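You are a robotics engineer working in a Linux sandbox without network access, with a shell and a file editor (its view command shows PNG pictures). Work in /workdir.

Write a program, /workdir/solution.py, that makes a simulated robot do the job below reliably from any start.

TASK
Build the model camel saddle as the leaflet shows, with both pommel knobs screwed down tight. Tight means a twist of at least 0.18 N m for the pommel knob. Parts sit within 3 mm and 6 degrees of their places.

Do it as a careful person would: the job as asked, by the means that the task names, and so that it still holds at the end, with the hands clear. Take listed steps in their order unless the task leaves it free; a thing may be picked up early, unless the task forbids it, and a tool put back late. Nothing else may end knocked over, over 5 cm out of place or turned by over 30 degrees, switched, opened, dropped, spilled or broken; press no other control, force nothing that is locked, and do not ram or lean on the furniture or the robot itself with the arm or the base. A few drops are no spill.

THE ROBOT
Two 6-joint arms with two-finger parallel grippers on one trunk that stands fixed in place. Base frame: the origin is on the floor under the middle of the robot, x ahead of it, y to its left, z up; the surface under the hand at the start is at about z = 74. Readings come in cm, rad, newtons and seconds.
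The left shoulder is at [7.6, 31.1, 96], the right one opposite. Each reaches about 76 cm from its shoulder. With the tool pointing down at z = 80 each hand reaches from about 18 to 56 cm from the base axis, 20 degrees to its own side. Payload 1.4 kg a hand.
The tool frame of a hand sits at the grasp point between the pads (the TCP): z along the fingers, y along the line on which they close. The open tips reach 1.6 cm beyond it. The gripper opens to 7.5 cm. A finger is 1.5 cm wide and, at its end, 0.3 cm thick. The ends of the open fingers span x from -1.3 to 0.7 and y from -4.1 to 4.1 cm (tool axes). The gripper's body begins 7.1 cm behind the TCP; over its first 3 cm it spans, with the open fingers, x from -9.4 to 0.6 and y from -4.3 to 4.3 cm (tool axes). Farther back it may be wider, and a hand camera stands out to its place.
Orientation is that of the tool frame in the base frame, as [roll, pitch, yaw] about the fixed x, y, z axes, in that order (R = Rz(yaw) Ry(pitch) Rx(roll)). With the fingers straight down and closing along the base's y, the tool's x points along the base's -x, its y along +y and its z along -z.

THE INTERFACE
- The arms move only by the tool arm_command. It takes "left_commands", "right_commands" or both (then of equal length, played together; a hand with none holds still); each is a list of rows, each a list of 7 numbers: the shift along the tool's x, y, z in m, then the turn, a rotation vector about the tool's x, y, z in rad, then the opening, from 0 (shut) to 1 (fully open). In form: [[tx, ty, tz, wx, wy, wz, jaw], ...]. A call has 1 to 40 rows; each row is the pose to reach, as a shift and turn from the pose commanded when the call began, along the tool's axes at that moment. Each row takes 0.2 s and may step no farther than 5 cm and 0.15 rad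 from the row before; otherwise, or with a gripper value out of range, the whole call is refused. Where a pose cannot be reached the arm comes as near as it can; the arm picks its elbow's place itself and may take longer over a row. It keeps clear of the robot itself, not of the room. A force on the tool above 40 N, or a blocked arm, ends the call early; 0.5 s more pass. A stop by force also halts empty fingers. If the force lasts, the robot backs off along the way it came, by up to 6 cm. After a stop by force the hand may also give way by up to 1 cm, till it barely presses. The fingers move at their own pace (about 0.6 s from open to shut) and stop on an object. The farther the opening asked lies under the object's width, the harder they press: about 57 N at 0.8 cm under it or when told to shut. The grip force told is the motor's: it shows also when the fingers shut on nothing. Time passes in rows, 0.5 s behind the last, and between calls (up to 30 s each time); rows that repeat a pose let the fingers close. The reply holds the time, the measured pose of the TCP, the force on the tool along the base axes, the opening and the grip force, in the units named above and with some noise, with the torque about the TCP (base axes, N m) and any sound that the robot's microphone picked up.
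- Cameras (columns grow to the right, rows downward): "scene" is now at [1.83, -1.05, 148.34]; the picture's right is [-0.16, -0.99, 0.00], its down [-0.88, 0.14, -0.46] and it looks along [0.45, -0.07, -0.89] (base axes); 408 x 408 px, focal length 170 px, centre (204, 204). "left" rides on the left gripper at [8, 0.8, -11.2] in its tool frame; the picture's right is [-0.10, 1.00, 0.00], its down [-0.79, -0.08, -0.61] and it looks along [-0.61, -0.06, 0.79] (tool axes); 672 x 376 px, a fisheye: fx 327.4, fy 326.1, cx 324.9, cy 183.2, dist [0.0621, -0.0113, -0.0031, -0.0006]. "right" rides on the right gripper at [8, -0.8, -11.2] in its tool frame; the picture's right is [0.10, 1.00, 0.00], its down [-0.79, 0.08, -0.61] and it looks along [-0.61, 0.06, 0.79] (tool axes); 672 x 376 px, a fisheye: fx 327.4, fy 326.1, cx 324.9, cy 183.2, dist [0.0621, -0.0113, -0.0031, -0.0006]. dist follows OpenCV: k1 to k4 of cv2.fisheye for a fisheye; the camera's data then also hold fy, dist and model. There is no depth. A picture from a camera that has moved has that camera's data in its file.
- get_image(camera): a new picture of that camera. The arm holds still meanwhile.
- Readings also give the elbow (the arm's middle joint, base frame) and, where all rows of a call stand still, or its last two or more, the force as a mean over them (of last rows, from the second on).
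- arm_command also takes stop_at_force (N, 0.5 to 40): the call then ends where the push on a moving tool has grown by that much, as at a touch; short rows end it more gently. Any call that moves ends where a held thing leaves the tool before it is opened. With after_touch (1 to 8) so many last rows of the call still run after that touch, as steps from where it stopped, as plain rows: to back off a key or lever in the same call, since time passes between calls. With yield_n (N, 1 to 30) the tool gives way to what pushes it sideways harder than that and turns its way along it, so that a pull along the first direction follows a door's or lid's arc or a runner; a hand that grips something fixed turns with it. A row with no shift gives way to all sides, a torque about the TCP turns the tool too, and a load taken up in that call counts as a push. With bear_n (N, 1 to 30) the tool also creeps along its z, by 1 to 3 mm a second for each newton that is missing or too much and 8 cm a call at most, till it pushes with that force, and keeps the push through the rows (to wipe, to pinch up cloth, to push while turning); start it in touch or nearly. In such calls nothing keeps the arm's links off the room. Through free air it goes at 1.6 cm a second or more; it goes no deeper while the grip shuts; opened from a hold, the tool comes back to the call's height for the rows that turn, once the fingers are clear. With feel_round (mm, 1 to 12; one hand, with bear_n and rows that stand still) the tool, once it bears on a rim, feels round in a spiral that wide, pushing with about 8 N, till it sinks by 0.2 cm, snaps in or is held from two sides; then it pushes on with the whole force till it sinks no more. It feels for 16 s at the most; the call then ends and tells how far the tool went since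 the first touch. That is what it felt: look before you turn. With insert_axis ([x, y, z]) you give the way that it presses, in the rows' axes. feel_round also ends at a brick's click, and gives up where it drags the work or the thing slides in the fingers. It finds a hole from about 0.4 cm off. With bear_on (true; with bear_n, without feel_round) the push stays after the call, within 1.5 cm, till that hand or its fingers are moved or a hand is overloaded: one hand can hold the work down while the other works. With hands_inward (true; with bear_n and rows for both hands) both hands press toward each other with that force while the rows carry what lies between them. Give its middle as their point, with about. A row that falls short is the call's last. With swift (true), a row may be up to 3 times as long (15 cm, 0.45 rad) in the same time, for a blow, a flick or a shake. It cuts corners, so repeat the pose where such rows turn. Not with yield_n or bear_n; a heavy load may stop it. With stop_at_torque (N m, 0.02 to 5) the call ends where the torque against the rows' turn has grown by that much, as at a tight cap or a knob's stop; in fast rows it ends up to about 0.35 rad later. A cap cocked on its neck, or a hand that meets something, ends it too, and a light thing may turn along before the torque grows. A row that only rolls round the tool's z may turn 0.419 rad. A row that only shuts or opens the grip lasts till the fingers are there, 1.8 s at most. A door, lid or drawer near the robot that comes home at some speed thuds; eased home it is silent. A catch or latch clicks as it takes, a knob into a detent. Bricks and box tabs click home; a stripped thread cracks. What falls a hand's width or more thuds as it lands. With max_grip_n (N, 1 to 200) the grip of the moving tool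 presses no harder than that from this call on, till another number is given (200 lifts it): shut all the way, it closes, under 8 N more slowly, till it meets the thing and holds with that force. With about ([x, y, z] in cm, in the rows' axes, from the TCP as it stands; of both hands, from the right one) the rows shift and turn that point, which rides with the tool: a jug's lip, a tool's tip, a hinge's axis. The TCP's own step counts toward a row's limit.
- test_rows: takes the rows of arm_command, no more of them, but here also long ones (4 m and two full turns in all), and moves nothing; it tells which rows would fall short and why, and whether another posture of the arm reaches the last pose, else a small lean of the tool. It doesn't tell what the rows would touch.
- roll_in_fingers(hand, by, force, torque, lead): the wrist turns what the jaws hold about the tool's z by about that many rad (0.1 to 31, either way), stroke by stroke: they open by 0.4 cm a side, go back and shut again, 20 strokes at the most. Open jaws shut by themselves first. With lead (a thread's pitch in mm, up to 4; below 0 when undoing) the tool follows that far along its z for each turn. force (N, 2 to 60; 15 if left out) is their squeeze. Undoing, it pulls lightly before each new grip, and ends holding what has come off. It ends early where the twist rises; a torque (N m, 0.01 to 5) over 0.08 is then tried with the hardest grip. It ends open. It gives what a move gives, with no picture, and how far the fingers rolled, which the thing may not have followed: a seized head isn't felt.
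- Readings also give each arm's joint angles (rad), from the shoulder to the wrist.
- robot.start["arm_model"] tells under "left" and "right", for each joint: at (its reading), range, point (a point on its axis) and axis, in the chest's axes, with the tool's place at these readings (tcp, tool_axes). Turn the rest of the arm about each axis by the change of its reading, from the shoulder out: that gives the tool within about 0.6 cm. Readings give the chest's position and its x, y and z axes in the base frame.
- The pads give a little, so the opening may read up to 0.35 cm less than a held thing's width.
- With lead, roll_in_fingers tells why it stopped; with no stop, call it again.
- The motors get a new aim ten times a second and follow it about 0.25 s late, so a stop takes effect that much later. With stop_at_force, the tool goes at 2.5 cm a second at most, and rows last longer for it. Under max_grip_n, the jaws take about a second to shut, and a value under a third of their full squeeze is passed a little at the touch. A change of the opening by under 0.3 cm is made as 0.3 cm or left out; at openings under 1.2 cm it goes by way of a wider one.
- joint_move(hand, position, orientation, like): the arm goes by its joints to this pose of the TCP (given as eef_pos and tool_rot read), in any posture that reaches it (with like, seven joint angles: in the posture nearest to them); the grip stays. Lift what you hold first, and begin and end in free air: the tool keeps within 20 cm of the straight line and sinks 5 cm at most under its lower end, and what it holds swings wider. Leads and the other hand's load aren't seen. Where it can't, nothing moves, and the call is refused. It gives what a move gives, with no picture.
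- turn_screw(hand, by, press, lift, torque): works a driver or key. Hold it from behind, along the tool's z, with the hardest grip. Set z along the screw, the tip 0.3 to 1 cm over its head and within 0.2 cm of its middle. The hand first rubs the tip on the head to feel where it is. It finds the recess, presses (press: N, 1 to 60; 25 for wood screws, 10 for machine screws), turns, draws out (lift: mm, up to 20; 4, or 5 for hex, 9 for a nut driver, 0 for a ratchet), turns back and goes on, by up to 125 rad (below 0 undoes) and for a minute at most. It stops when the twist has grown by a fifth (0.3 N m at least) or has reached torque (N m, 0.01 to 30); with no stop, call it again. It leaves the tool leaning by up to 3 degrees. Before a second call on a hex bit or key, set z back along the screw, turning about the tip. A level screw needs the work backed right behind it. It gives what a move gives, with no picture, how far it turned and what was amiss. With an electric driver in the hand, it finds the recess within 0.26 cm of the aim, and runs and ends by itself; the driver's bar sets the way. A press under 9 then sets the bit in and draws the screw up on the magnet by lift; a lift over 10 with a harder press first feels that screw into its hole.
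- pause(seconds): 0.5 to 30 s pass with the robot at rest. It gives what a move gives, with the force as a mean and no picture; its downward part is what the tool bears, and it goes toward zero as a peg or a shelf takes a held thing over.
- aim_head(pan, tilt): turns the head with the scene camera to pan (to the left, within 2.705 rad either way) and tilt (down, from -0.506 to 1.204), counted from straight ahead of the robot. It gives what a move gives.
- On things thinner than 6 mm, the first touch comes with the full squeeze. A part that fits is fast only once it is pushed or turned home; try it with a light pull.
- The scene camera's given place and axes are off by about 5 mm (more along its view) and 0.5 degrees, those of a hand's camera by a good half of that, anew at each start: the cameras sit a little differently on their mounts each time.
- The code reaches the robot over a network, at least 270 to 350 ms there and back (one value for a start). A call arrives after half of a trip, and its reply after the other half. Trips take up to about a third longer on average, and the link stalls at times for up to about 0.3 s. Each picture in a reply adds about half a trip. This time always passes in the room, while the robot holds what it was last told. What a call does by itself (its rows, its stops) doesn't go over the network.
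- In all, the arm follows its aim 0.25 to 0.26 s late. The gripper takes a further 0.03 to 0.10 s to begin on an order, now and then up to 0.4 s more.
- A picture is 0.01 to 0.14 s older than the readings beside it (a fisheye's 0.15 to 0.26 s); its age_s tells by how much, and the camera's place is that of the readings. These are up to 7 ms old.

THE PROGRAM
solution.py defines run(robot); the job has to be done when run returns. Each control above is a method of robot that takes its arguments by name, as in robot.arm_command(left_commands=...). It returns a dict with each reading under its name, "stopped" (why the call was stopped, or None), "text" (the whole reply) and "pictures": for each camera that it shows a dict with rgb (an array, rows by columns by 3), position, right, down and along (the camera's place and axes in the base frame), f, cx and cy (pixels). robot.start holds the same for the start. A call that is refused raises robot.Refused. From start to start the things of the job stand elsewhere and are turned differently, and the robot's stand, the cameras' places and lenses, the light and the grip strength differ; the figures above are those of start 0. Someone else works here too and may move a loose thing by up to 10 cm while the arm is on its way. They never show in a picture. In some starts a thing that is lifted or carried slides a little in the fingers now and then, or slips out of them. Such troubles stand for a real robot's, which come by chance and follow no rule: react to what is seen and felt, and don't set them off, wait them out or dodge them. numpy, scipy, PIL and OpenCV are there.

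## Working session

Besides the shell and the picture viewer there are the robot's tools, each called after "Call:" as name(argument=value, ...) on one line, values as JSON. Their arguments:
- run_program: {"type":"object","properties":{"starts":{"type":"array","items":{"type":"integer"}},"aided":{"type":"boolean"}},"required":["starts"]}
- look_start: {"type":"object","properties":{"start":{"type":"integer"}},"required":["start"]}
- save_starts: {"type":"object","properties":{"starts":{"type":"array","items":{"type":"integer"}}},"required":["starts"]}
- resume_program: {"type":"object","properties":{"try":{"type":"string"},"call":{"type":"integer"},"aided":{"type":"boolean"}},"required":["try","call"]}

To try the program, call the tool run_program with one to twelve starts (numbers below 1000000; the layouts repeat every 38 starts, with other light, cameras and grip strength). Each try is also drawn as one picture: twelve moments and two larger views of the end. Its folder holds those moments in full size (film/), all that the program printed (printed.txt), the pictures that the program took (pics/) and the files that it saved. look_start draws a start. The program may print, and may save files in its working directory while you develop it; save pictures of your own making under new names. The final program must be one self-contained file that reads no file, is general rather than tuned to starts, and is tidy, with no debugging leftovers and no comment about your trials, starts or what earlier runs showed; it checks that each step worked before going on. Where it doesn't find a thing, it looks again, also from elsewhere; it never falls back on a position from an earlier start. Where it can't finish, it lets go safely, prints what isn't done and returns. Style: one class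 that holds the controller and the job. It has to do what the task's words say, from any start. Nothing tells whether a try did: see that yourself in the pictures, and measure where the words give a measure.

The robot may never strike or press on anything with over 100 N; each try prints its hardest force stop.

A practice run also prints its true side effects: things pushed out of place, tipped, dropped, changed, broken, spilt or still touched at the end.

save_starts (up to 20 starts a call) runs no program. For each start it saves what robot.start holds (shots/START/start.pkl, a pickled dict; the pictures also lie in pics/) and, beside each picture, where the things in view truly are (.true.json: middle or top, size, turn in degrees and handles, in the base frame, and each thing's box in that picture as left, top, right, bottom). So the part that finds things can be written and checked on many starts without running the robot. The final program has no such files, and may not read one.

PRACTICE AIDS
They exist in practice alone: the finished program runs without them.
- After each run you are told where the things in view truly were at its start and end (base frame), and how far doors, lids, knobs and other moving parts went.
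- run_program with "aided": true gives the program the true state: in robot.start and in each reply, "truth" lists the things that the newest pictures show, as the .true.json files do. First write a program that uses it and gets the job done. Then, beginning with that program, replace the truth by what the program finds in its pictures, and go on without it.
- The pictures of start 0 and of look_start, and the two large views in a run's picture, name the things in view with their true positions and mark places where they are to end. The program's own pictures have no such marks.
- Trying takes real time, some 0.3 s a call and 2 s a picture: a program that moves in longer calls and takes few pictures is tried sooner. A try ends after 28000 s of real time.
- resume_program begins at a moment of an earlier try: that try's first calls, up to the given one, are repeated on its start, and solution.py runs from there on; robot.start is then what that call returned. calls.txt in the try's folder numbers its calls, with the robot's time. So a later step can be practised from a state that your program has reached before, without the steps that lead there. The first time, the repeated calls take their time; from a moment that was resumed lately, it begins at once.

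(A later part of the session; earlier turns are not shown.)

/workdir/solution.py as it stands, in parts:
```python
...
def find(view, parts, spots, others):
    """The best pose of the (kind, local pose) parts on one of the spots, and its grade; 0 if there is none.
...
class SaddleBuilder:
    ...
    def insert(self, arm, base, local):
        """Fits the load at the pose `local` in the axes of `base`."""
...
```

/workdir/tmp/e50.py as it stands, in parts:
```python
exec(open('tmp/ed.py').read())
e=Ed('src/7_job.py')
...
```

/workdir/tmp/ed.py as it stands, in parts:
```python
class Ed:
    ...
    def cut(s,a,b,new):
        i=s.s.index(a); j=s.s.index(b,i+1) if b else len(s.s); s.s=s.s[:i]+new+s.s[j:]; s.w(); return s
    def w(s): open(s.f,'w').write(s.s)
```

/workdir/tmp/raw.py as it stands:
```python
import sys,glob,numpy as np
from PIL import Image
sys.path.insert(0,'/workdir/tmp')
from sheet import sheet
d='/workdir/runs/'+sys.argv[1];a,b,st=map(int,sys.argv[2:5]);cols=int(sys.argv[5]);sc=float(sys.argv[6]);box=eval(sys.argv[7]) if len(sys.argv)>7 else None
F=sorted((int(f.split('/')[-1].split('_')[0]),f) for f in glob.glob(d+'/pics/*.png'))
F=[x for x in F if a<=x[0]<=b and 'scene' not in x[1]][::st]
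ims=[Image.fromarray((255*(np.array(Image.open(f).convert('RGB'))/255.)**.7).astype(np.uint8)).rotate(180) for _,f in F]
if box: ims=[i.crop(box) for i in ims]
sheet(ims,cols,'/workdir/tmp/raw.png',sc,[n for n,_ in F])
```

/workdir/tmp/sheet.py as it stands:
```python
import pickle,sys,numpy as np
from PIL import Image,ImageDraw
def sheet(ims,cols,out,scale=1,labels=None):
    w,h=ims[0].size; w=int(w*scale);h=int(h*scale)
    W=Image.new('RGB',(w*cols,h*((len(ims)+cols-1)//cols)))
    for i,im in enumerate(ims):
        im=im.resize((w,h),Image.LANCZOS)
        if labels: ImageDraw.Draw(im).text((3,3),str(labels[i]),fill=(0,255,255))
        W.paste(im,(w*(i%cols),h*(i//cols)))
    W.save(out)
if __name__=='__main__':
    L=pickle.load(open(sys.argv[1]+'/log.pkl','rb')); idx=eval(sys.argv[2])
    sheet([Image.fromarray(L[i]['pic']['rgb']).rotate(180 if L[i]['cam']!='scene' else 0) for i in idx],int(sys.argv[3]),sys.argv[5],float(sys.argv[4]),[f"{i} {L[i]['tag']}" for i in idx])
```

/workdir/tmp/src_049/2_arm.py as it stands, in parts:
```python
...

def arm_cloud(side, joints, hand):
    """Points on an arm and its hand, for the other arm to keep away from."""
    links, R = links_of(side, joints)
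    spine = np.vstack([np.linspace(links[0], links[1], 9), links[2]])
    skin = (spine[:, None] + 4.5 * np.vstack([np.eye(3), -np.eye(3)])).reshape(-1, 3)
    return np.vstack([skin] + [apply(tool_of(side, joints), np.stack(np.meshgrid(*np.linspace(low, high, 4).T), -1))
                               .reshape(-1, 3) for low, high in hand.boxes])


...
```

Call:
run_program(starts=[708,709,710,711,712,713,714,715,716,717,718,719])

```text
start 708: the program ran to its end; ended at 2240 s after 1137 calls; force stops 0; side effects: none; picture: runs/051_start708/film.png
truly, at the start (base frame, cm): saddle frame middle [41.6, 15.2, 75.2], turned -84.0 degrees; saddle arch middle [33.7, 40.8, 83.3], turned -72.0 degrees; side lattice middle [38.1, -8.6, 78.7], turned -89.0 degrees; pommel collar middle [37.1, 50.9, 75.5], turned 50.0 degrees; saddle arch middle [35.6, 34.7, 83.3], turned -72.0 degrees; side lattice middle [44.1, -8.5, 78.7], turned -89.0 degrees; pommel collar middle [20.7, 14.6, 75.5], turned 56.0 degrees; saddle seat middle [26.7, -8.1, 75.3], turned -98.0 degrees; pommel knob middle [51.3, -23.8, 75.5], turned -109.0 degrees; pommel knob middle [53.6, -4.3, 75.5], turned 20.0 degrees; arch rack middle [34.7, 37.8, 75.3], turned -72.0 degrees; lattice rack middle [41.1, -8.6, 75.3], turned -89.0 degrees; leaflet middle [70.3, 22.6, 87.3], turned -81.0 degrees
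truly, at the end (base frame, cm): saddle frame middle [39.3, 17.7, 75.2], turned -76.0 degrees; saddle arch middle [41.4, 9.2, 83.2], turned 104.0 degrees; side lattice middle [33.5, 16.3, 78.6], turned -76.0 degrees; pommel collar middle [37.2, 26.2, 88.9], turned -69.0 degrees; saddle arch middle [37.2, 26.2, 83.2], turned -77.0 degrees; side lattice middle [45.2, 19.0, 78.6], turned -76.0 degrees; pommel collar middle [41.5, 9.2, 88.9], turned 138.0 degrees; saddle seat middle [39.3, 17.7, 87.5], turned -75.0 degrees; pommel knob middle [41.4, 9.2, 91.9], turned -52.0 degrees; pommel knob middle [37.2, 26.2, 91.9], turned -160.0 degrees; arch rack middle [34.7, 37.8, 75.3], turned -72.0 degrees
trouble: the collar is not where it was
The saddle is built and both knobs are tight.

start 709: the program ran to its end; ended at 1841 s after 897 calls; force stops 0; side effects: none; picture: runs/051_start709/film.png
truly, at the start (base frame, cm): saddle frame middle [43.7, 5.5, 75.2], turned -1.0 degrees; saddle arch middle [35.3, 32.6, 83.3], turned -56.0 degrees; side lattice middle [47.4, -14.5, 78.7], turned -105.0 degrees; pommel collar middle [36.3, 49.8, 75.5], turned 80.0 degrees; saddle arch middle [38.8, 27.3, 83.3], turned -56.0 degrees; side lattice middle [53.2, -16.1, 78.7], turned -105.0 degrees; pommel collar middle [23.7, 27.8, 75.5], turned 47.0 degrees; saddle seat middle [22.8, 3.9, 75.3], turned 83.0 degrees; pommel knob middle [37.6, -29.3, 75.5], turned -19.0 degrees; pommel knob middle [46.9, -34.9, 75.5], turned 81.0 degrees; arch rack middle [37.0, 30.0, 75.3], turned -56.0 degrees; lattice rack middle [50.3, -15.3, 75.3], turned -105.0 degrees; leaflet middle [72.0, 0.6, 87.3], turned -90.0 degrees
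truly, at the end (base frame, cm): saddle frame middle [29.3, 5.8, 75.2], turned -91.0 degrees; saddle arch middle [29.3, 14.6, 83.2], turned -91.0 degrees; side lattice middle [23.3, 5.9, 78.6], turned -90.0 degrees; pommel collar middle [29.3, 14.6, 88.9], turned -58.0 degrees; saddle arch middle [29.2, -2.9, 83.2], turned -91.0 degrees; side lattice middle [35.3, 5.8, 78.6], turned -90.0 degrees; pommel collar middle [29.2, -3.0, 88.9], turned 5.0 degrees; saddle seat middle [29.3, 5.9, 87.5], turned 90.0 degrees; pommel knob middle [29.2, -2.9, 91.9], turned 127.0 degrees; pommel knob middle [29.3, 14.6, 91.9], turned 165.0 degrees; arch rack middle [37.0, 30.0, 75.3], turned -56.0 degrees
The saddle is built and both knobs are tight.

start 710: the program ran to its end; ended at 1972 s after 992 calls; force stops 0; side effects: none; picture: runs/051_start710/film.png
truly, at the start (base frame, cm): saddle frame middle [49.3, 7.8, 75.2], turned -20.0 degrees; saddle arch middle [44.8, 32.9, 83.3], turned -86.0 degrees; side lattice middle [51.2, -18.1, 78.7], turned -121.0 degrees; pommel collar middle [28.6, -1.0, 75.5], turned 178.0 degrees; saddle arch middle [45.3, 26.5, 83.3], turned -86.0 degrees; side lattice middle [56.3, -21.2, 78.7], turned -121.0 degrees; pommel collar middle [51.8, 40.0, 75.5], turned 61.0 degrees; saddle seat middle [26.4, -17.2, 75.3], turned -70.0 degrees; pommel knob middle [47.4, -33.6, 75.5], turned 119.0 degrees; pommel knob middle [62.7, -38.3, 75.5], turned 177.0 degrees; arch rack middle [45.0, 29.7, 75.3], turned -86.0 degrees; lattice rack middle [53.7, -19.6, 75.3], turned -121.0 degrees
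truly, at the end (base frame, cm): saddle frame middle [29.5, 8.5, 75.2], turned -91.0 degrees; saddle arch middle [29.6, 17.3, 83.2], turned 89.0 degrees; side lattice middle [23.5, 8.5, 78.6], turned -91.0 degrees; pommel collar middle [29.4, -0.3, 88.9], turned 130.0 degrees; saddle arch middle [29.4, -0.3, 83.2], turned -91.0 degrees; side lattice middle [35.5, 8.4, 78.6], turned -90.0 degrees; pommel collar middle [29.6, 17.3, 88.9], turned -98.0 degrees; saddle seat middle [29.5, 8.6, 87.5], turned -91.0 degrees; pommel knob middle [29.4, -0.3, 91.9], turned -90.0 degrees; pommel knob middle [29.6, 17.3, 91.9], turned -16.0 degrees
trouble: the collar is not where it was
The saddle is built and both knobs are tight.

start 711: the program ran to its end; ended at 1781 s after 902 calls; force stops 0; side effects: none; picture: runs/051_start711/film.png
truly, at the start (base frame, cm): saddle frame middle [36.3, 22.5, 75.2], turned -33.0 degrees; saddle arch middle [47.0, 51.3, 83.3], turned -52.0 degrees; side lattice middle [46.8, -4.6, 78.7], turned -72.0 degrees; pommel collar middle [19.5, 48.3, 75.5], turned -77.0 degrees; saddle arch middle [50.9, 46.3, 83.3], turned -52.0 degrees; side lattice middle [52.5, -2.8, 78.7], turned -72.0 degrees; pommel collar middle [35.0, 49.8, 75.5], turned -132.0 degrees; saddle seat middle [37.7, -22.7, 75.3], turned 3.0 degrees; pommel knob middle [33.2, -2.5, 75.5], turned 179.0 degrees; pommel knob middle [57.1, 10.5, 75.5], turned 105.0 degrees; arch rack middle [48.9, 48.8, 75.3], turned -52.0 degrees; lattice rack middle [49.7, -3.7, 75.3], turned -72.0 degrees
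truly, at the end (base frame, cm): saddle frame middle [36.3, 22.5, 75.2], turned -33.0 degrees; saddle arch middle [43.7, 17.8, 83.2], turned -33.0 degrees; side lattice middle [33.0, 17.4, 78.6], turned -33.0 degrees; pommel collar middle [28.9, 27.3, 88.9], turned -113.0 degrees; saddle arch middle [28.9, 27.3, 83.2], turned 147.0 degrees; side lattice middle [39.5, 27.6, 78.6], turned -33.0 degrees; pommel collar middle [43.6, 17.7, 88.9], turned 148.0 degrees; saddle seat middle [36.2, 22.5, 87.5], turned -33.0 degrees; pommel knob middle [43.7, 17.8, 91.9], turned -49.0 degrees; pommel knob middle [28.9, 27.3, 91.9], turned -44.0 degrees; arch rack middle [48.9, 48.8, 75.3], turned -52.0 degrees
The saddle is built and both knobs are tight.

start 712: the program ran to its end; ended at 1775 s after 869 calls; force stops 0; side effects: none; picture: runs/051_start712/film.png
truly, at the start (base frame, cm): saddle frame middle [48.6, 20.2, 75.2], turned 27.0 degrees; saddle arch middle [51.5, 46.5, 83.3], turned -102.0 degrees; side lattice middle [52.1, -8.6, 78.7], turned -57.0 degrees; pommel collar middle [51.0, 54.7, 75.5], turned -146.0 degrees; saddle arch middle [50.2, 40.2, 83.3], turned -102.0 degrees; side lattice middle [57.2, -5.3, 78.7], turned -57.0 degrees; pommel collar middle [25.6, 27.4, 75.5], turned 176.0 degrees; saddle seat middle [40.5, -9.4, 75.3], turned -86.0 degrees; pommel knob middle [32.8, -15.4, 75.5], turned 50.0 degrees; pommel knob middle [41.2, -28.5, 75.5], turned 36.0 degrees; arch rack middle [50.8, 43.3, 75.3], turned -102.0 degrees
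truly, at the end (base frame, cm): saddle frame middle [36.2, 20.3, 75.2], turned 44.0 degrees; saddle arch middle [29.9, 14.2, 83.2], turned -137.0 degrees; side lattice middle [40.3, 16.0, 78.6], turned 44.0 degrees; pommel collar middle [42.5, 26.4, 88.9], turned 125.0 degrees; saddle arch middle [42.5, 26.4, 83.2], turned -136.0 degrees; side lattice middle [32.1, 24.6, 78.6], turned 43.0 degrees; pommel collar middle [29.8, 14.2, 88.9], turned 172.0 degrees; saddle seat middle [36.2, 20.3, 87.5], turned 44.0 degrees; pommel knob middle [42.5, 26.4, 91.9], turned 101.0 degrees; pommel knob middle [29.9, 14.2, 91.9], turned -142.0 degrees; arch rack middle [50.8, 43.3, 75.3], turned -102.0 degrees
The saddle is built and both knobs are tight.

start 713: the program ran to its end; ended at 1919 s after 916 calls; force stops 0; side effects: none; picture: runs/051_start713/film.png
truly, at the start (base frame, cm): saddle frame middle [36.2, 8.1, 75.2], turned 91.0 degrees; saddle arch middle [41.5, 36.4, 83.3], turned -73.0 degrees; side lattice middle [40.8, -16.5, 78.7], turned -121.0 degrees; pommel collar middle [27.3, 38.3, 75.5], turned -146.0 degrees; saddle arch middle [43.3, 30.3, 83.3], turned -73.0 degrees; side lattice middle [46.0, -19.6, 78.7], turned -121.0 degrees; pommel collar middle [50.8, 3.3, 75.5], turned 103.0 degrees; saddle seat middle [25.9, -17.6, 75.3], turned 119.0 degrees; pommel knob middle [37.5, -41.1, 75.5], turned 103.0 degrees; pommel knob middle [59.1, -33.4, 75.5], turned 75.0 degrees; arch rack middle [42.4, 33.4, 75.3], turned -73.0 degrees; lattice rack middle [43.4, -18.1, 75.3], turned -121.0 degrees; leaflet middle [68.9, 3.5, 87.3], turned -85.0 degrees
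truly, at the end (base frame, cm): saddle frame middle [28.4, 8.5, 75.2], turned 90.0 degrees; saddle arch middle [28.4, 17.3, 83.2], turned -90.0 degrees; side lattice middle [22.4, 8.5, 78.6], turned -90.0 degrees; pommel collar middle [28.4, 17.3, 88.9], turned 104.0 degrees; saddle arch middle [28.5, -0.2, 83.2], turned -90.0 degrees; side lattice middle [34.5, 8.6, 78.6], turned -90.0 degrees; saddle seat middle [28.5, 8.5, 87.5], turned 91.0 degrees; pommel knob middle [28.5, -0.2, 91.9], turned -83.0 degrees; pommel knob middle [28.4, 17.3, 91.9], turned -95.0 degrees; arch rack middle [42.4, 33.4, 75.3], turned -73.0 degrees
The saddle is built and both knobs are tight.

start 714: the program ran to its end; ended at 1888 s after 922 calls; force stops 0; side effects: none; picture: runs/051_start714/film.png
truly, at the start (base frame, cm): saddle frame middle [45.2, 17.4, 75.2], turned 74.0 degrees; saddle arch middle [48.6, 42.9, 83.3], turned -82.0 degrees; side lattice middle [48.3, -15.4, 78.7], turned -85.0 degrees; pommel collar middle [27.1, 2.1, 75.5], turned 120.0 degrees; saddle arch middle [49.5, 36.5, 83.3], turned -82.0 degrees; side lattice middle [54.3, -14.9, 78.7], turned -85.0 degrees; pommel collar middle [36.8, 39.5, 75.5], turned -92.0 degrees; saddle seat middle [28.7, -30.2, 75.3], turned -83.0 degrees; pommel knob middle [46.5, -30.8, 75.5], turned 148.0 degrees; arch rack middle [49.1, 39.7, 75.3], turned -82.0 degrees; lattice rack middle [51.3, -15.1, 75.3], turned -85.0 degrees
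truly, at the end (base frame, cm): saddle frame middle [29.3, 8.6, 75.2], turned -91.0 degrees; saddle arch middle [29.4, 17.4, 83.2], turned -92.0 degrees; side lattice middle [23.3, 8.7, 78.6], turned -91.0 degrees; pommel collar middle [29.0, -0.2, 88.9], turned 141.0 degrees; saddle arch middle [29.0, -0.2, 83.2], turned -91.0 degrees; side lattice middle [35.3, 8.5, 78.6], turned -91.0 degrees; pommel collar middle [29.4, 17.4, 88.9], turned 155.0 degrees; saddle seat middle [29.2, 8.7, 87.5], turned 89.0 degrees; pommel knob middle [29.0, -0.2, 91.9], turned -63.0 degrees; pommel knob middle [29.4, 17.4, 91.9], turned 134.0 degrees; arch rack middle [49.1, 39.7, 75.3], turned -82.0 degrees
trouble: the frame is not where it was
The saddle is built and both knobs are tight.

start 715: the program ran to its end; ended at 2031 s after 970 calls; force stops 0; side effects: none; picture: runs/051_start715/film.png
truly, at the start (base frame, cm): saddle frame middle [51.6, 8.5, 75.2], turned 1.0 degrees; saddle arch middle [41.0, 32.2, 83.3], turned -85.0 degrees; side lattice middle [58.3, -21.3, 78.7], turned -113.0 degrees; pommel collar middle [64.0, 29.8, 75.5], turned -158.0 degrees; saddle arch middle [41.6, 25.8, 83.3], turned -85.0 degrees; side lattice middle [63.8, -23.6, 78.7], turned -113.0 degrees; pommel collar middle [29.5, 7.6, 75.5], turned 115.0 degrees; saddle seat middle [37.0, -34.8, 75.3], turned -59.0 degrees; pommel knob middle [41.4, -5.0, 75.5], turned 157.0 degrees; pommel knob middle [36.0, -20.3, 75.5], turned 78.0 degrees; arch rack middle [41.3, 29.0, 75.3], turned -85.0 degrees; lattice rack middle [61.0, -22.4, 75.3], turned -113.0 degrees
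truly, at the end (base frame, cm): saddle frame middle [34.1, -9.3, 75.2], turned -89.0 degrees; saddle arch middle [34.3, -18.1, 83.2], turned -89.0 degrees; side lattice middle [28.1, -9.5, 78.6], turned -89.0 degrees; pommel collar middle [33.8, -0.6, 88.9], turned 111.0 degrees; saddle arch middle [33.8, -0.6, 83.2], turned -89.0 degrees; side lattice middle [40.1, -9.2, 78.6], turned -88.0 degrees; pommel collar middle [34.3, -18.2, 88.9], turned 160.0 degrees; saddle seat middle [34.1, -9.3, 87.5], turned 91.0 degrees; pommel knob middle [34.3, -18.1, 91.9], turned -100.0 degrees; pommel knob middle [33.8, -0.6, 91.9], turned 177.0 degrees
trouble: the arm was stopped: stopped in row 8 (left hand): the held thing left the tool; the commanded pose is now the measured one
The saddle is built and both knobs are tight.

start 716: the program ran to its end; ended at 1910 s after 941 calls; force stops 0; side effects: none; picture: runs/051_start716/film.png
truly, at the start (base frame, cm): saddle frame middle [48.4, 6.1, 75.2], turned 0.0 degrees; saddle arch middle [53.3, 30.0, 83.3], turned -96.0 degrees; side lattice middle [59.5, -17.0, 78.7], turned -86.0 degrees; pommel collar middle [35.2, 18.2, 75.5], turned -51.0 degrees; saddle arch middle [52.6, 23.6, 83.3], turned -96.0 degrees; side lattice middle [65.5, -16.5, 78.7], turned -86.0 degrees; pommel collar middle [52.5, 48.7, 75.5], turned -62.0 degrees; saddle seat middle [49.4, -21.6, 75.3], turned -88.0 degrees; pommel knob middle [38.2, -5.3, 75.5], turned 91.0 degrees; pommel knob middle [42.5, -11.1, 75.5], turned 21.0 degrees; arch rack middle [53.0, 26.8, 75.3], turned -96.0 degrees
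truly, at the end (base frame, cm): saddle frame middle [34.0, 11.6, 75.2], turned -90.0 degrees; saddle arch middle [34.0, 20.4, 83.2], turned -91.0 degrees; side lattice middle [28.0, 11.6, 78.6], turned 90.0 degrees; pommel collar middle [34.0, 20.3, 88.9], turned -118.0 degrees; saddle arch middle [33.9, 2.9, 83.2], turned -90.0 degrees; side lattice middle [40.0, 11.5, 78.6], turned -90.0 degrees; pommel collar middle [33.9, 2.9, 88.9], turned -178.0 degrees; saddle seat middle [34.0, 11.6, 87.5], turned -90.0 degrees; pommel knob middle [33.9, 2.9, 91.9], turned -70.0 degrees; pommel knob middle [34.0, 20.4, 91.9], turned 149.0 degrees
trouble: the collar is not where it was
The saddle is built and both knobs are tight.

start 717: the program ran to its end; ended at 1938 s after 952 calls; force stops 0; side effects: none; picture: runs/051_start717/film.png
truly, at the start (base frame, cm): saddle frame middle [46.4, 6.9, 75.2], turned -23.0 degrees; saddle arch middle [49.0, 36.9, 83.3], turned -115.0 degrees; side lattice middle [50.9, -20.6, 78.7], turned -98.0 degrees; pommel collar middle [21.9, 23.3, 75.5], turned 1.0 degrees; saddle arch middle [46.4, 31.1, 83.3], turned -115.0 degrees; side lattice middle [56.8, -21.4, 78.7], turned -98.0 degrees; pommel collar middle [33.2, 31.7, 75.5], turned 173.0 degrees; saddle seat middle [39.4, -20.0, 75.3], turned 78.0 degrees; pommel knob middle [71.5, -29.0, 75.5], turned -150.0 degrees; pommel knob middle [55.9, -34.1, 75.5], turned 85.0 degrees; arch rack middle [47.7, 34.0, 75.3], turned -115.0 degrees; lattice rack middle [53.9, -21.0, 75.3], turned -98.0 degrees
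truly, at the end (base frame, cm): saddle frame middle [29.2, 4.1, 75.2], turned -93.0 degrees; saddle arch middle [29.8, 12.9, 83.2], turned 86.0 degrees; side lattice middle [23.3, 4.4, 78.6], turned -93.0 degrees; pommel collar middle [29.7, 12.9, 88.9], turned -162.0 degrees; saddle arch middle [28.7, -4.7, 83.1], turned 86.0 degrees; side lattice middle [35.2, 3.8, 78.6], turned -93.0 degrees; pommel collar middle [28.7, -4.7, 88.9], turned 103.0 degrees; saddle seat middle [29.2, 4.1, 87.5], turned 87.0 degrees; pommel knob middle [28.7, -4.7, 91.9], turned -30.0 degrees; pommel knob middle [29.8, 12.9, 91.9], turned -104.0 degrees
trouble: the knob is not where it was
The saddle is built and both knobs are tight.

start 718: the program ran to its end; ended at 1872 s after 886 calls; force stops 0; side effects: none; picture: runs/051_start718/film.png
truly, at the start (base frame, cm): saddle frame middle [45.7, 12.2, 75.2], turned -118.0 degrees; saddle arch middle [40.0, 38.2, 83.3], turned -93.0 degrees; side lattice middle [36.2, -15.3, 78.7], turned -88.0 degrees; pommel collar middle [47.1, 48.4, 75.5], turned -90.0 degrees; saddle arch middle [39.6, 31.8, 83.3], turned -93.0 degrees; side lattice middle [42.2, -15.0, 78.7], turned -88.0 degrees; pommel collar middle [26.0, 7.8, 75.5], turned 158.0 degrees; saddle seat middle [23.3, -16.2, 75.3], turned -102.0 degrees; pommel knob middle [60.7, -21.8, 75.5], turned 101.0 degrees; pommel knob middle [49.7, -27.3, 75.5], turned -93.0 degrees; arch rack middle [39.8, 35.0, 75.3], turned -93.0 degrees; lattice rack middle [39.2, -15.2, 75.3], turned -88.0 degrees; leaflet middle [71.8, 13.7, 87.3], turned -92.0 degrees
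truly, at the end (base frame, cm): saddle frame middle [30.8, 11.0, 75.2], turned -90.0 degrees; saddle arch middle [30.8, 19.8, 83.2], turned 90.0 degrees; side lattice middle [24.8, 11.0, 78.6], turned -90.0 degrees; pommel collar middle [30.7, 19.8, 88.9], turned -158.0 degrees; saddle arch middle [30.8, 2.3, 83.2], turned 90.0 degrees; side lattice middle [36.8, 11.0, 78.6], turned -90.0 degrees; pommel collar middle [30.7, 2.2, 88.9], turned 180.0 degrees; saddle seat middle [30.7, 11.0, 87.5], turned -90.0 degrees; pommel knob middle [30.8, 19.8, 91.9], turned -51.0 degrees; pommel knob middle [30.8, 2.3, 91.9], turned 62.0 degrees; arch rack middle [39.8, 35.0, 75.3], turned -93.0 degrees
The saddle is built and both knobs are tight.

start 719: the program ran to its end; ended at 1832 s after 906 calls; force stops 0; side effects: none; picture: runs/051_start719/film.png
truly, at the start (base frame, cm): saddle frame middle [29.9, 18.2, 75.2], turned 53.0 degrees; saddle arch middle [41.4, 46.5, 83.3], turned -69.0 degrees; side lattice middle [47.1, -8.6, 78.7], turned -72.0 degrees; pommel collar middle [24.6, 37.2, 75.5], turned -172.0 degrees; saddle arch middle [43.7, 40.6, 83.3], turned -69.0 degrees; side lattice middle [52.8, -6.7, 78.7], turned -72.0 degrees; pommel collar middle [47.6, 17.7, 75.5], turned 178.0 degrees; saddle seat middle [27.3, -13.6, 75.3], turned -94.0 degrees; pommel knob middle [45.8, -32.0, 75.5], turned 19.0 degrees; pommel knob middle [57.1, -21.9, 75.5], turned 153.0 degrees; arch rack middle [42.5, 43.6, 75.3], turned -69.0 degrees; leaflet middle [72.1, 11.9, 87.3], turned -89.0 degrees; lattice rack middle [50.0, -7.6, 75.3], turned -72.0 degrees
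truly, at the end (base frame, cm): saddle frame middle [30.0, 18.2, 75.2], turned 52.0 degrees; saddle arch middle [35.4, 25.1, 83.2], turned -128.0 degrees; side lattice middle [25.3, 22.0, 78.6], turned -128.0 degrees; pommel collar middle [24.6, 11.4, 88.9], turned 60.0 degrees; saddle arch middle [24.6, 11.3, 83.2], turned -128.0 degrees; side lattice middle [34.8, 14.5, 78.6], turned 52.0 degrees; pommel collar middle [35.4, 25.2, 88.9], turned -133.0 degrees; saddle seat middle [29.9, 18.3, 87.5], turned 52.0 degrees; pommel knob middle [24.6, 11.3, 91.9], turned 163.0 degrees; pommel knob middle [35.4, 25.1, 91.9], turned -134.0 degrees; arch rack middle [42.5, 43.6, 75.3], turned -69.0 degrees
The saddle is built and both knobs are tight.
```

```bash
cd /workdir; cmp solution.py runs/051_start713/solution.py && echo "solution.py is the tested build"; L=$(ls runs/051_start713/pics | grep png | sort -n | tail -1 | cut -d_ -f1); echo last pic $L; python3 tmp/raw.py 051_start713 330 $L 14 5 0.45; cp tmp/raw.png tmp/raw713.png; grep -n pause runs/051_start715/calls.txt | head -3; cat runs/051_start715/printed.txt
```

```text
solution.py is the tested build
last pic 971
104:104 251.3 s pause
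481:481 918.5 s pause
482:482 919.9 s pause
trouble: the arm was stopped: stopped in row 8 (left hand): the held thing left the tool; the commanded pose is now the measured one
The saddle is built and both knobs are tight.
```

View /workdir/runs/051_start713/film.png

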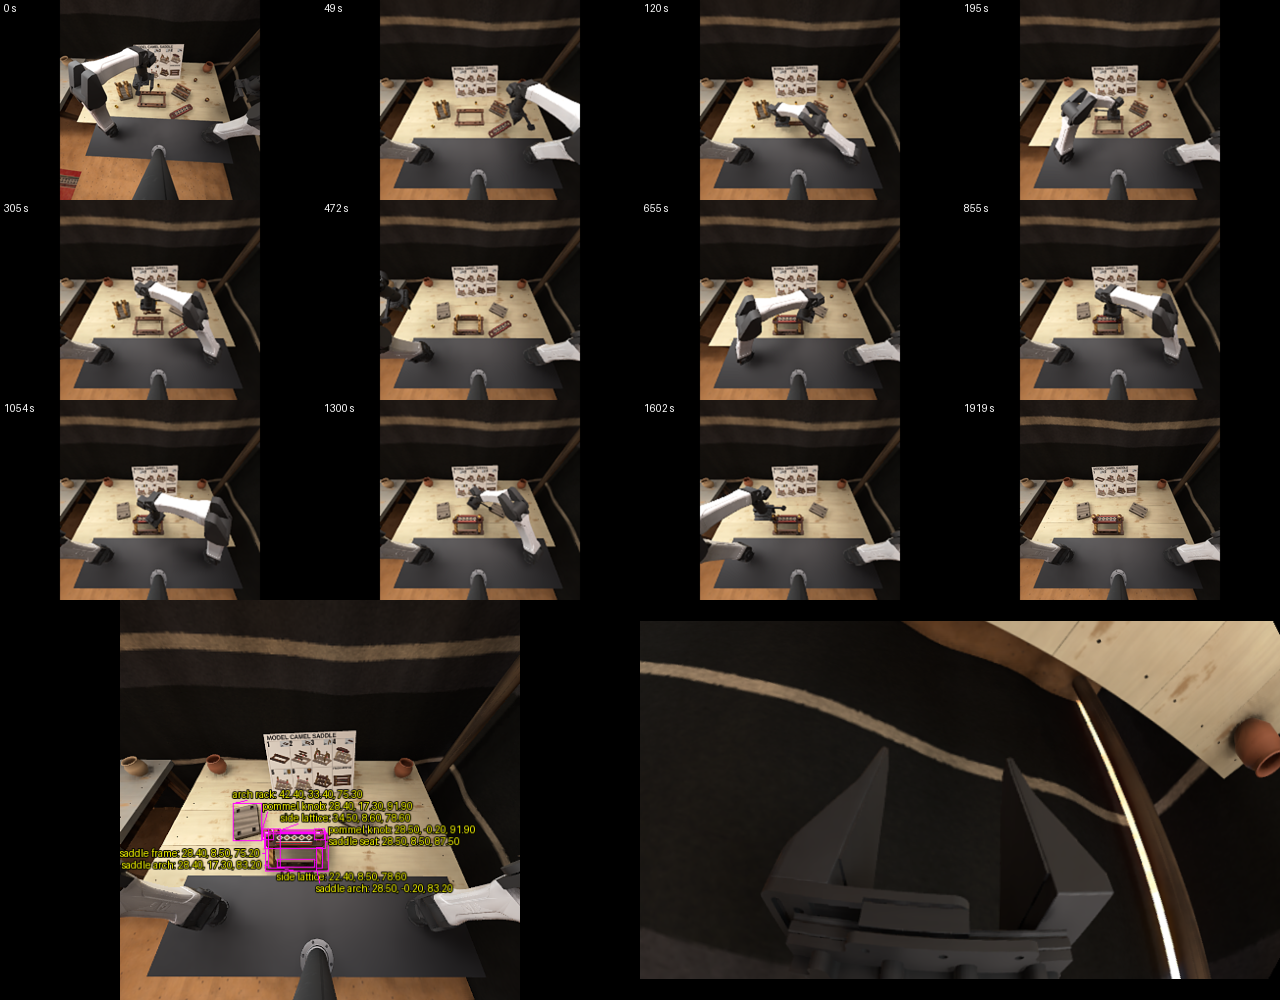

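View /workdir/tmp/raw713.png

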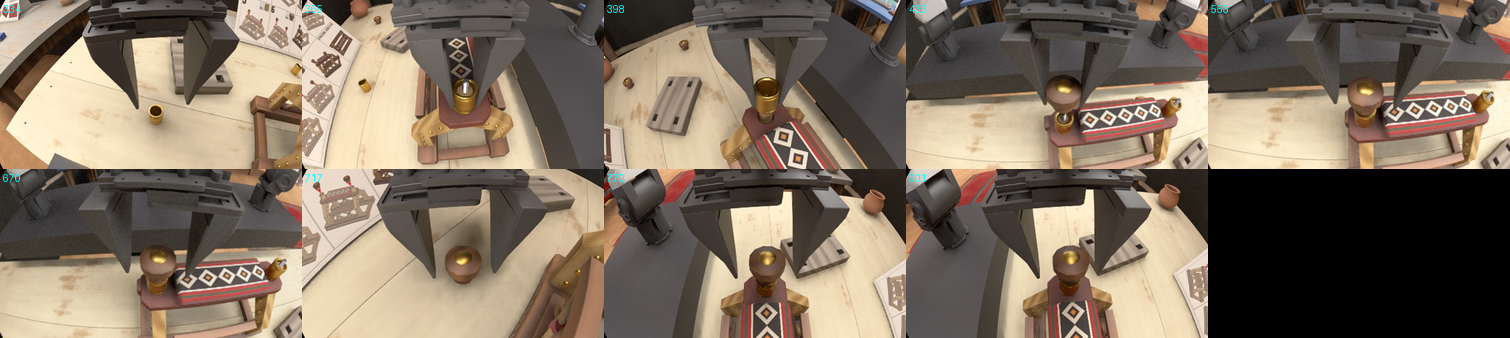

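```bash
cd /workdir && python3 - <<'EOF'
import glob,sys,numpy as np
from PIL import Image
sys.path.insert(0,'tmp')
from sheet import sheet
ims=[];lab=[]
for st in (715,708,710,714,716,717):
    d=f'runs/051_start{st}'
    F=sorted((int(f.split('/')[-1].split('_')[0]),f) for f in glob.glob(d+'/pics/*.png') if '/000_' not in f)
    C=[l.split() for l in open(d+'/calls.txt')]
    G=[int(c[0]) for c in C if c[-1]=='get_image']
    lone=[int(c[0]) for i,c in enumerate(C[:-1]) if c[-1]=='pause' and C[i-1][-1]!='pause' and C[i+1][-1]!='pause']
    print(st,lone,len(F),len(G))
    H=[(g,f) for g,(n,f) in zip(G,F) if 'scene' not in f]
    k=max(i for i,(g,f) in enumerate(H) if g<lone[0])
    for g,f in H[k-1:k+3]:
        ims.append(Image.open(f).convert('RGB').rotate(180));lab.append(f'{st} call {g}')
sheet(ims,4,'tmp/raw.png',.55,lab)
EOF
echo "--- style"; wc -l solution.py; awk 'length>120' solution.py | wc -l; grep -n "^class \|^import \|^from \|open(\|pickle\|truth\|last_fit\|print(" solution.py; grep -n -i "trial\|start [0-9]\|earlier run\|debug\|todo" solution.py; sed -n 1,28p solution.py
python3 - <<'EOF'
import ast,re
src=open('/workdir/solution.py').read();t=ast.parse(src)
names={n.name for n in ast.walk(t) if isinstance(n,ast.FunctionDef)}|{x.id for n in t.body if isinstance(n,ast.Assign) for g in n.targets for x in ast.walk(g) if isinstance(x,ast.Name)}|{(a.asname or a.name) for n in t.body if isinstance(n,(ast.Import,ast.ImportFrom)) for a in n.names}
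print('unused:',[n for n in names if len(re.findall(r'\b'+n+r'\b',src))<2])
EOF
```

```text
715 [104] 256 256
708 [312] 317 317
710 [398] 281 281
714 [74] 238 238
716 [39] 253 253
717 [375] 250 250
--- style
2165 solution.py
0
5:from contextlib import contextmanager
6:from itertools import chain, islice, product
7:from types import SimpleNamespace as Record
9:import cv2
10:import numpy as np
11:from scipy.spatial import ConvexHull
12:from scipy.spatial.transform import Rotation
951:class SaddleBuilder:
2138:            print("trouble:", trouble)
2161:        print("not done: " + undone if undone else "The saddle is built and both knobs are tight.")
"""Builds the model camel saddle: lattices, arches, seat, collars and knobs on the frame.

Lengths are in cm, angles in rad, poses are 4 x 4 matrices in the base frame.
"""
from contextlib import contextmanager
from itertools import chain, islice, product
from types import SimpleNamespace as Record

import cv2
import numpy as np
from scipy.spatial import ConvexHull
from scipy.spatial.transform import Rotation

# ---------------------------------------------------------------- poses

TABLE = 74.0
BOTH = (-1, 1)
UP = np.array([0.0, 0.0, 1.0])
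DOWN = np.diag([-1.0, 1.0, -1.0])
inv = np.linalg.inv
norm = np.linalg.norm
rad = np.radians


def turn(vector):
    return cv2.Rodrigues(np.asarray(vector, float))[0]


unused: ['rays_of', 'run', '__init__']
```

View /workdir/tmp/raw.png

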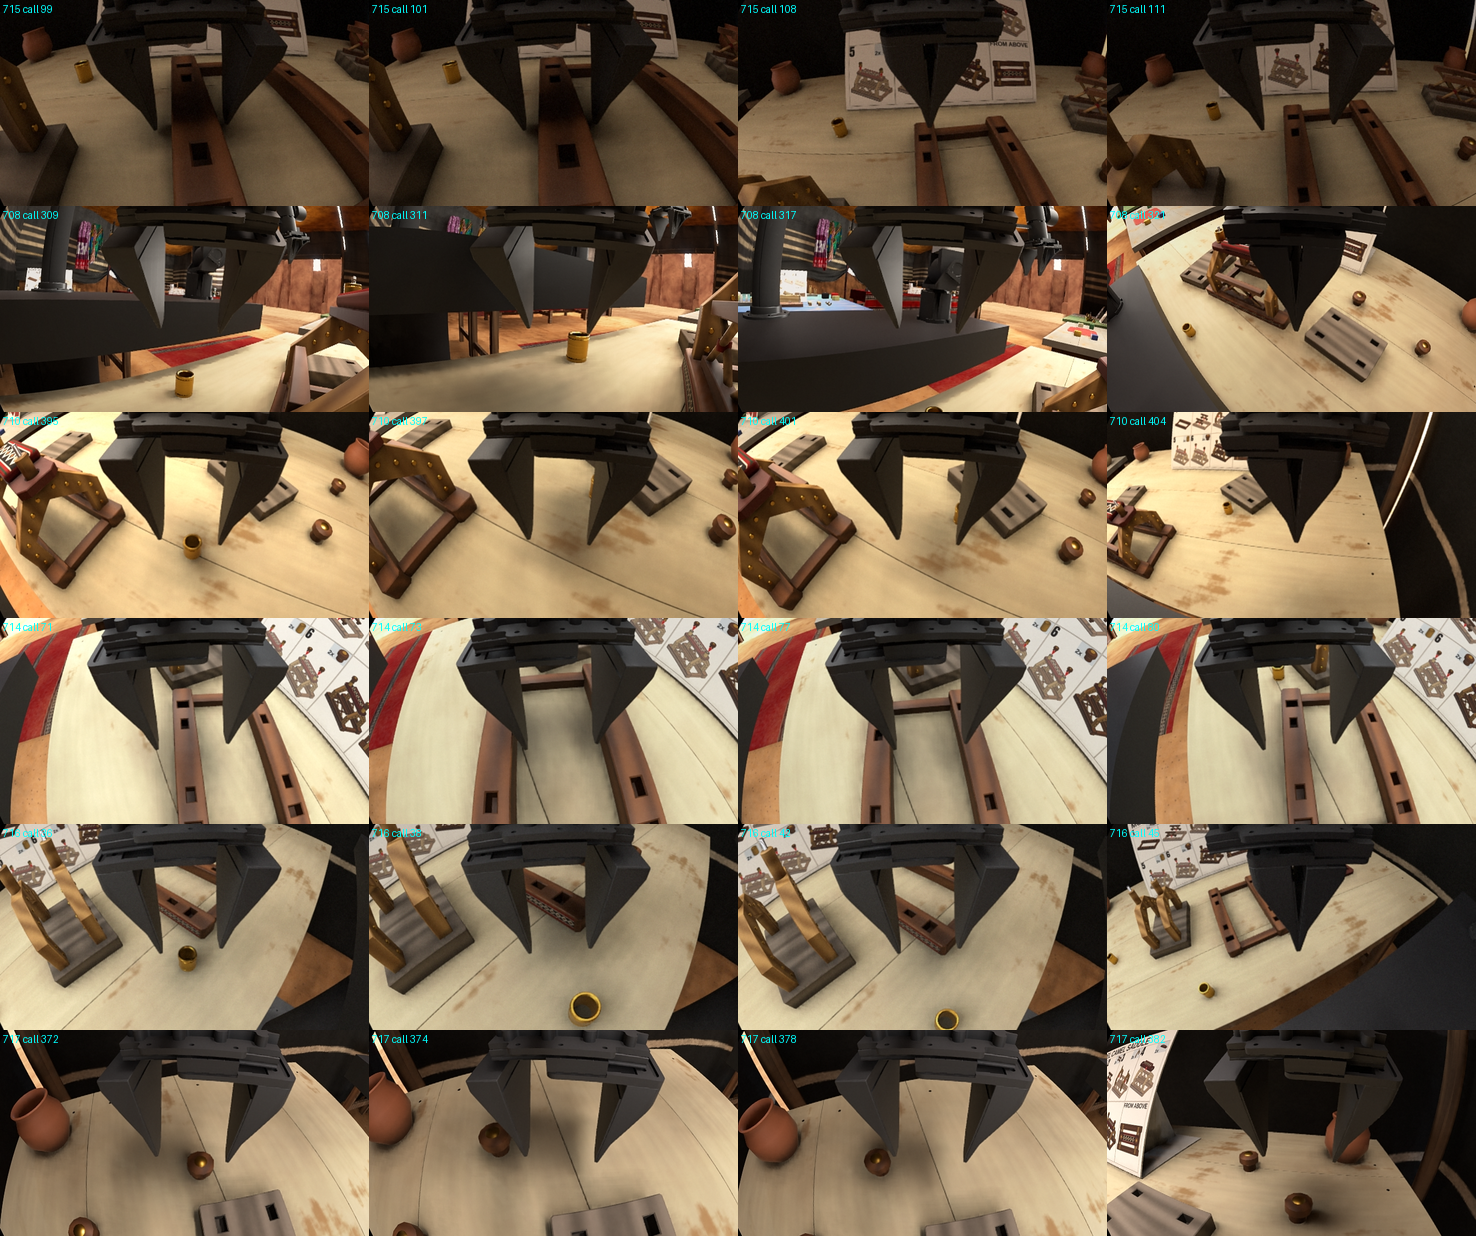

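```bash
cd /workdir && sed -n '/^def project/,/^def visible_edges/p' src/4_cam.py; cat src/2_arm.py | sed -n 1,40p; sed -n '/    def views/,/    def reach_cost(/p' src/7_job.py; python3 - <<'EOF'
import ast
src=open('/workdir/solution.py').read();t=ast.parse(src)
for f in ast.walk(t):
    if isinstance(f,ast.FunctionDef):
        used={n.id for n in ast.walk(f) if isinstance(n,ast.Name) and isinstance(n.ctx,ast.Load)}
        st={n.id for n in ast.walk(f) if isinstance(n,ast.Name) and isinstance(n.ctx,ast.Store)}|{a.arg for a in f.args.args}
        if st-used-{'_','self'}: print('unused in',f.name,st-used-{'_','self'})
EOF
grep -n "#" solution.py | grep -v -- "-----"
```

```text
def project(view, points):
    """Pixels of points given in the camera's axes."""
    if view.bend is None:
        return points[..., :2] / np.maximum(points[..., 2:], 1e-3) * view.focal + view.centre
    r = np.maximum(norm(points[..., :2], axis=-1, keepdims=True), 1e-9)
    angle = np.minimum(np.arctan2(r, points[..., 2:]), 1.3)
    return points[..., :2] / r * bent(angle, view.bend) * view.focal + view.centre


def rays_of(view, pixels):
    """Unit rays, in the camera's axes, through the pixels."""
    xy = (np.asarray(pixels, float) - view.centre) / view.focal
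    if view.bend is None:
        return unit(np.concatenate([xy, np.ones_like(xy[..., :1])], -1))
    r = np.maximum(norm(xy, axis=-1, keepdims=True), 1e-9)
    table = np.linspace(0, 1.3, 400)
    angle = np.interp(r, bent(table, view.bend), table)
    return np.concatenate([xy / r * np.sin(angle), np.cos(angle)], -1)


def usable(view, pixels, border=3):
    inside = ((pixels > border) & (pixels < view.size - 1 - border)).all(-1)
    if view.blind is not None:
        at = np.clip(np.rint(pixels), 0, view.size - 1).astype(int)
        inside &= ~view.blind[at[..., 1], at[..., 0]]
    return inside


def over_table(view, points, margin=0.0):
    """Which of the points have the table behind them."""
    eye = view.T[:3, 3]
    ends = eye + (points - eye) * (TABLE - eye[2]) / np.minimum(points[:, 2:] - eye[2], -0.1)
    return depth_in(view.table, ends) > margin if view.table else True


def lookup(image, pixels):
    count = pixels.size // 2
    grid = np.resize(pixels.astype(np.float32), (count // 512 + 1, 512, 2))
    values = cv2.remap(image, grid, None, cv2.INTER_LINEAR, borderMode=cv2.BORDER_REPLICATE)
    return values.reshape(-1, *image.shape[2:])[:count].reshape(pixels.shape[:-1] + image.shape[2:])


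def visible_edges(view, form, T, others=(), most=500):
# ---------------------------------------------------------------- the arm

UPPER_ARM, FOREARM, CRANK, WRIST = 26.4, np.hypot(24.5, 6), np.arctan2(6, 24.5), 7.4
HAND = np.array([4.4, 0, 16.63])
LOWEST = np.array([-2.5, -1.536, 0.035, -1.536, -1.536, -2.059])
HIGHEST = np.array([2.5, 2.059, 3.054, 1.536, 1.536, 2.059])
FULL_OPENING = 7.5


def shoulder_of(side):
    return np.array([6.0, 30.0 * side, 96.0])


def links_of(side, joints):
    """The elbow, the two wrist joints and the tool's axes."""
    swing, lift, bend, nod, tilt, roll = joints
    angles = np.array([lift, lift + bend - CRANK, lift + bend + nod])
    lengths = np.array([UPPER_ARM, FOREARM, WRIST])
    out, up = 2 + np.cumsum(lengths * np.sin(angles)), np.cumsum(lengths * np.cos(angles))
    points = shoulder_of(side) + np.array([out * np.cos(swing), out * np.sin(swing), up]).T
    return points, rz(swing) @ ry(angles[2] - np.pi) @ rx(tilt) @ rz(roll) @ DOWN


def tool_of(side, joints):
    points, R = links_of(side, joints)
    return pose(points[2] + R @ HAND, R)


def joints_of(side, T):
    """Joint angles for one or many tool poses; the elbow is straight where a pose is too far."""
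    x, y, z = np.moveaxis(T[..., :3, 3] - T[..., :3, :3] @ HAND - shoulder_of(side), -1, 0)
    swing = np.arctan2(y, x)
    c, s = np.cos(swing)[..., None], np.sin(swing)[..., None]
    first, second, third = np.moveaxis(T[..., :3, :3] @ DOWN, -2, 0)
    first, second = c * first + s * second, c * second - s * first
    lean = np.arctan2(first[..., 2], third[..., 2])
    out, up = np.hypot(x, y) - 2 + WRIST * np.sin(lean), z + WRIST * np.cos(lean)
    elbow = np.arccos(np.clip((out ** 2 + up ** 2 - UPPER_ARM ** 2 - FOREARM ** 2) / (2 * UPPER_ARM * FOREARM), -1, 1))
    lift = np.arctan2(out, up) - np.arctan2(FOREARM * np.sin(elbow), UPPER_ARM + FOREARM * np.cos(elbow))
    return np.stack([swing, lift, elbow + CRANK, lean + np.pi - lift - elbow - CRANK,
    def views(self):
        """Ever more pictures to search: from the hands as they are, from the head, from the hands moved about."""
        for arm in self.arms:
            if arm.calibrated and not self.parked(arm):
                view = self.hand_view(arm)
                self.match(view, self.standing(), 2.5)
                yield view
        for pan, tilt in ((0, 0.95), (0.4, 1.0), (-0.4, 0.85)):
            if any(thing.lost and not thing.kind.falls for thing in self.things):
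                for arm in self.arms:
                    self.park(arm)
                view = self.scene_view(pan, tilt)
                self.table = self.table or find_table(view)
                yield view
        for arm in self.arms:
            if not arm.calibrated:
                self.calibrate(arm)
        unseen = spots_on(self.table, 3) + 1.5 * UP
        while True:
            near = [norm(unseen - thing.T[:3, 3], axis=1) < thing.lost for thing in self.missing()]
            unseen = unseen[np.any(near, 0)]
            view = self.overview([arm for arm in self.arms if not arm.load], unseen)
            if not view:
                return
            seen = self.in_sight(view, unseen)
            yield view
            if not seen.any():
                return
            unseen = unseen[~seen]

    def missing(self):
        return [thing for thing in self.things if thing.lost and thing.kind is not LEAFLET]

    def survey(self):
        """Finds all things whose place is not known.

        Where that fails, the next search takes in the whole table and also makes sure of the small things found so far.
        """
        for thing in self.missing():
            thing.searches += 1
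        for view in self.views():
            for thing in self.things:
                if thing.lost and view.arm and thing.searches > 2:
                    self.spot_seated(view, thing)
                if thing.lost and (view.arm or not thing.kind.falls):
                    self.spot(view, thing, thing.lost)
            if not self.missing():
                return
        missing = self.missing()
        if any(np.isinf(thing.lost) and thing.kind.round for thing in missing):
            for thing in self.standing():
                thing.lost = 3.0 * thing.kind.round
        for thing in missing:
            thing.lost = np.inf
        raise RuntimeError("not found: " + ", ".join(thing.kind.name for thing in missing))

    # ------------------------------------------------------------ planning

    def reach_cost(self, arm, tools, rise, least=MIN_SLACK):
unused in arm_cloud {'R'}
445:# Costs of fitting, by grasp and turn: a hand that is pitched far or faces outward looks over the frame.
450:# A camera that does not stand out beyond a lattice's end sees only its upper bar.
453:# How round parts may lie after a fall: on their side or, a knob, on its head.
457:# How flat parts may roughly stand, lean or lie after a fall, on the table or on something: (lift, tilt).
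465:# Where parts stand in the axes of what carries them.
894:# The tool's true pose differs from its reading by a shift and a turn in the axes before the last joint.
895:# Their sigmas: for a constant, for a slope along each joint and for a part that holds only nearby.
```

```bash
cd /workdir && grep -n "def arm_cloud" -A6 src/2_arm.py && python3 - <<'EOF'
exec(open('tmp/ed.py').read())
e=Ed('src/4_cam.py')
if 'def rays_of' in e.s: e.cut('def rays_of','def usable','')
e=Ed('src/2_arm.py');i=e.s.index('def arm_cloud');j=e.s.find('\ndef ',i+1);j=len(e.s) if j<0 else j
e.s=e.s[:i]+e.s[i:j].replace(', R = links_of',', _ = links_of')+e.s[j:];e.w()
EOF
bash tmp/simall.sh "range(2)" 1; python3 tmp/build.py; diff tmp/solution_050.py solution.py; cp solution.py tmp/solution_052.py
```

```text
108:def arm_cloud(side, joints, hand):
109-    """Points on an arm and its hand, for the other arm to keep away from."""
110-    links, R = links_of(side, joints)
111-    spine = np.vstack([np.linspace(links[0], links[1], 9), links[2]])
112-    skin = (spine[:, None] + 4.5 * np.vstack([np.eye(3), -np.eye(3)])).reshape(-1, 3)
113-    return np.vstack([skin] + [apply(tool_of(side, joints), np.stack(np.meshgrid(*np.linspace(low, high, 4).T), -1))
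114-                               .reshape(-1, 3) for low, high in hand.boxes])
 0 ok 21s >Fl0(34,3,90) Lr0 Lr10 Al0 Al15 Sr10 Cl0 Cl15 Kr0s4.0 >Kr30(48,4,68) Kl0s4.2
 1 ok 29s Lr0 Lr10 Al0 Al15 Sr10 Cl0 Cl15 Kr0s4.1 >Kr0(28,-12,135) Kl0s1.6
329c329
<     links, R = links_of(side, joints)
---
>     links, _ = links_of(side, joints)
505,515d504
< 
< 
< def rays_of(view, pixels):
<     """Unit rays, in the camera's axes, through the pixels."""
<     xy = (np.asarray(pixels, float) - view.centre) / view.focal
<     if view.bend is None:
<         return unit(np.concatenate([xy, np.ones_like(xy[..., :1])], -1))
<     r = np.maximum(norm(xy, axis=-1, keepdims=True), 1e-9)
<     table = np.linspace(0, 1.3, 400)
<     angle = np.interp(r, bent(table, view.bend), table)
<     return np.concatenate([xy / r * np.sin(angle), np.cos(angle)], -1)
```

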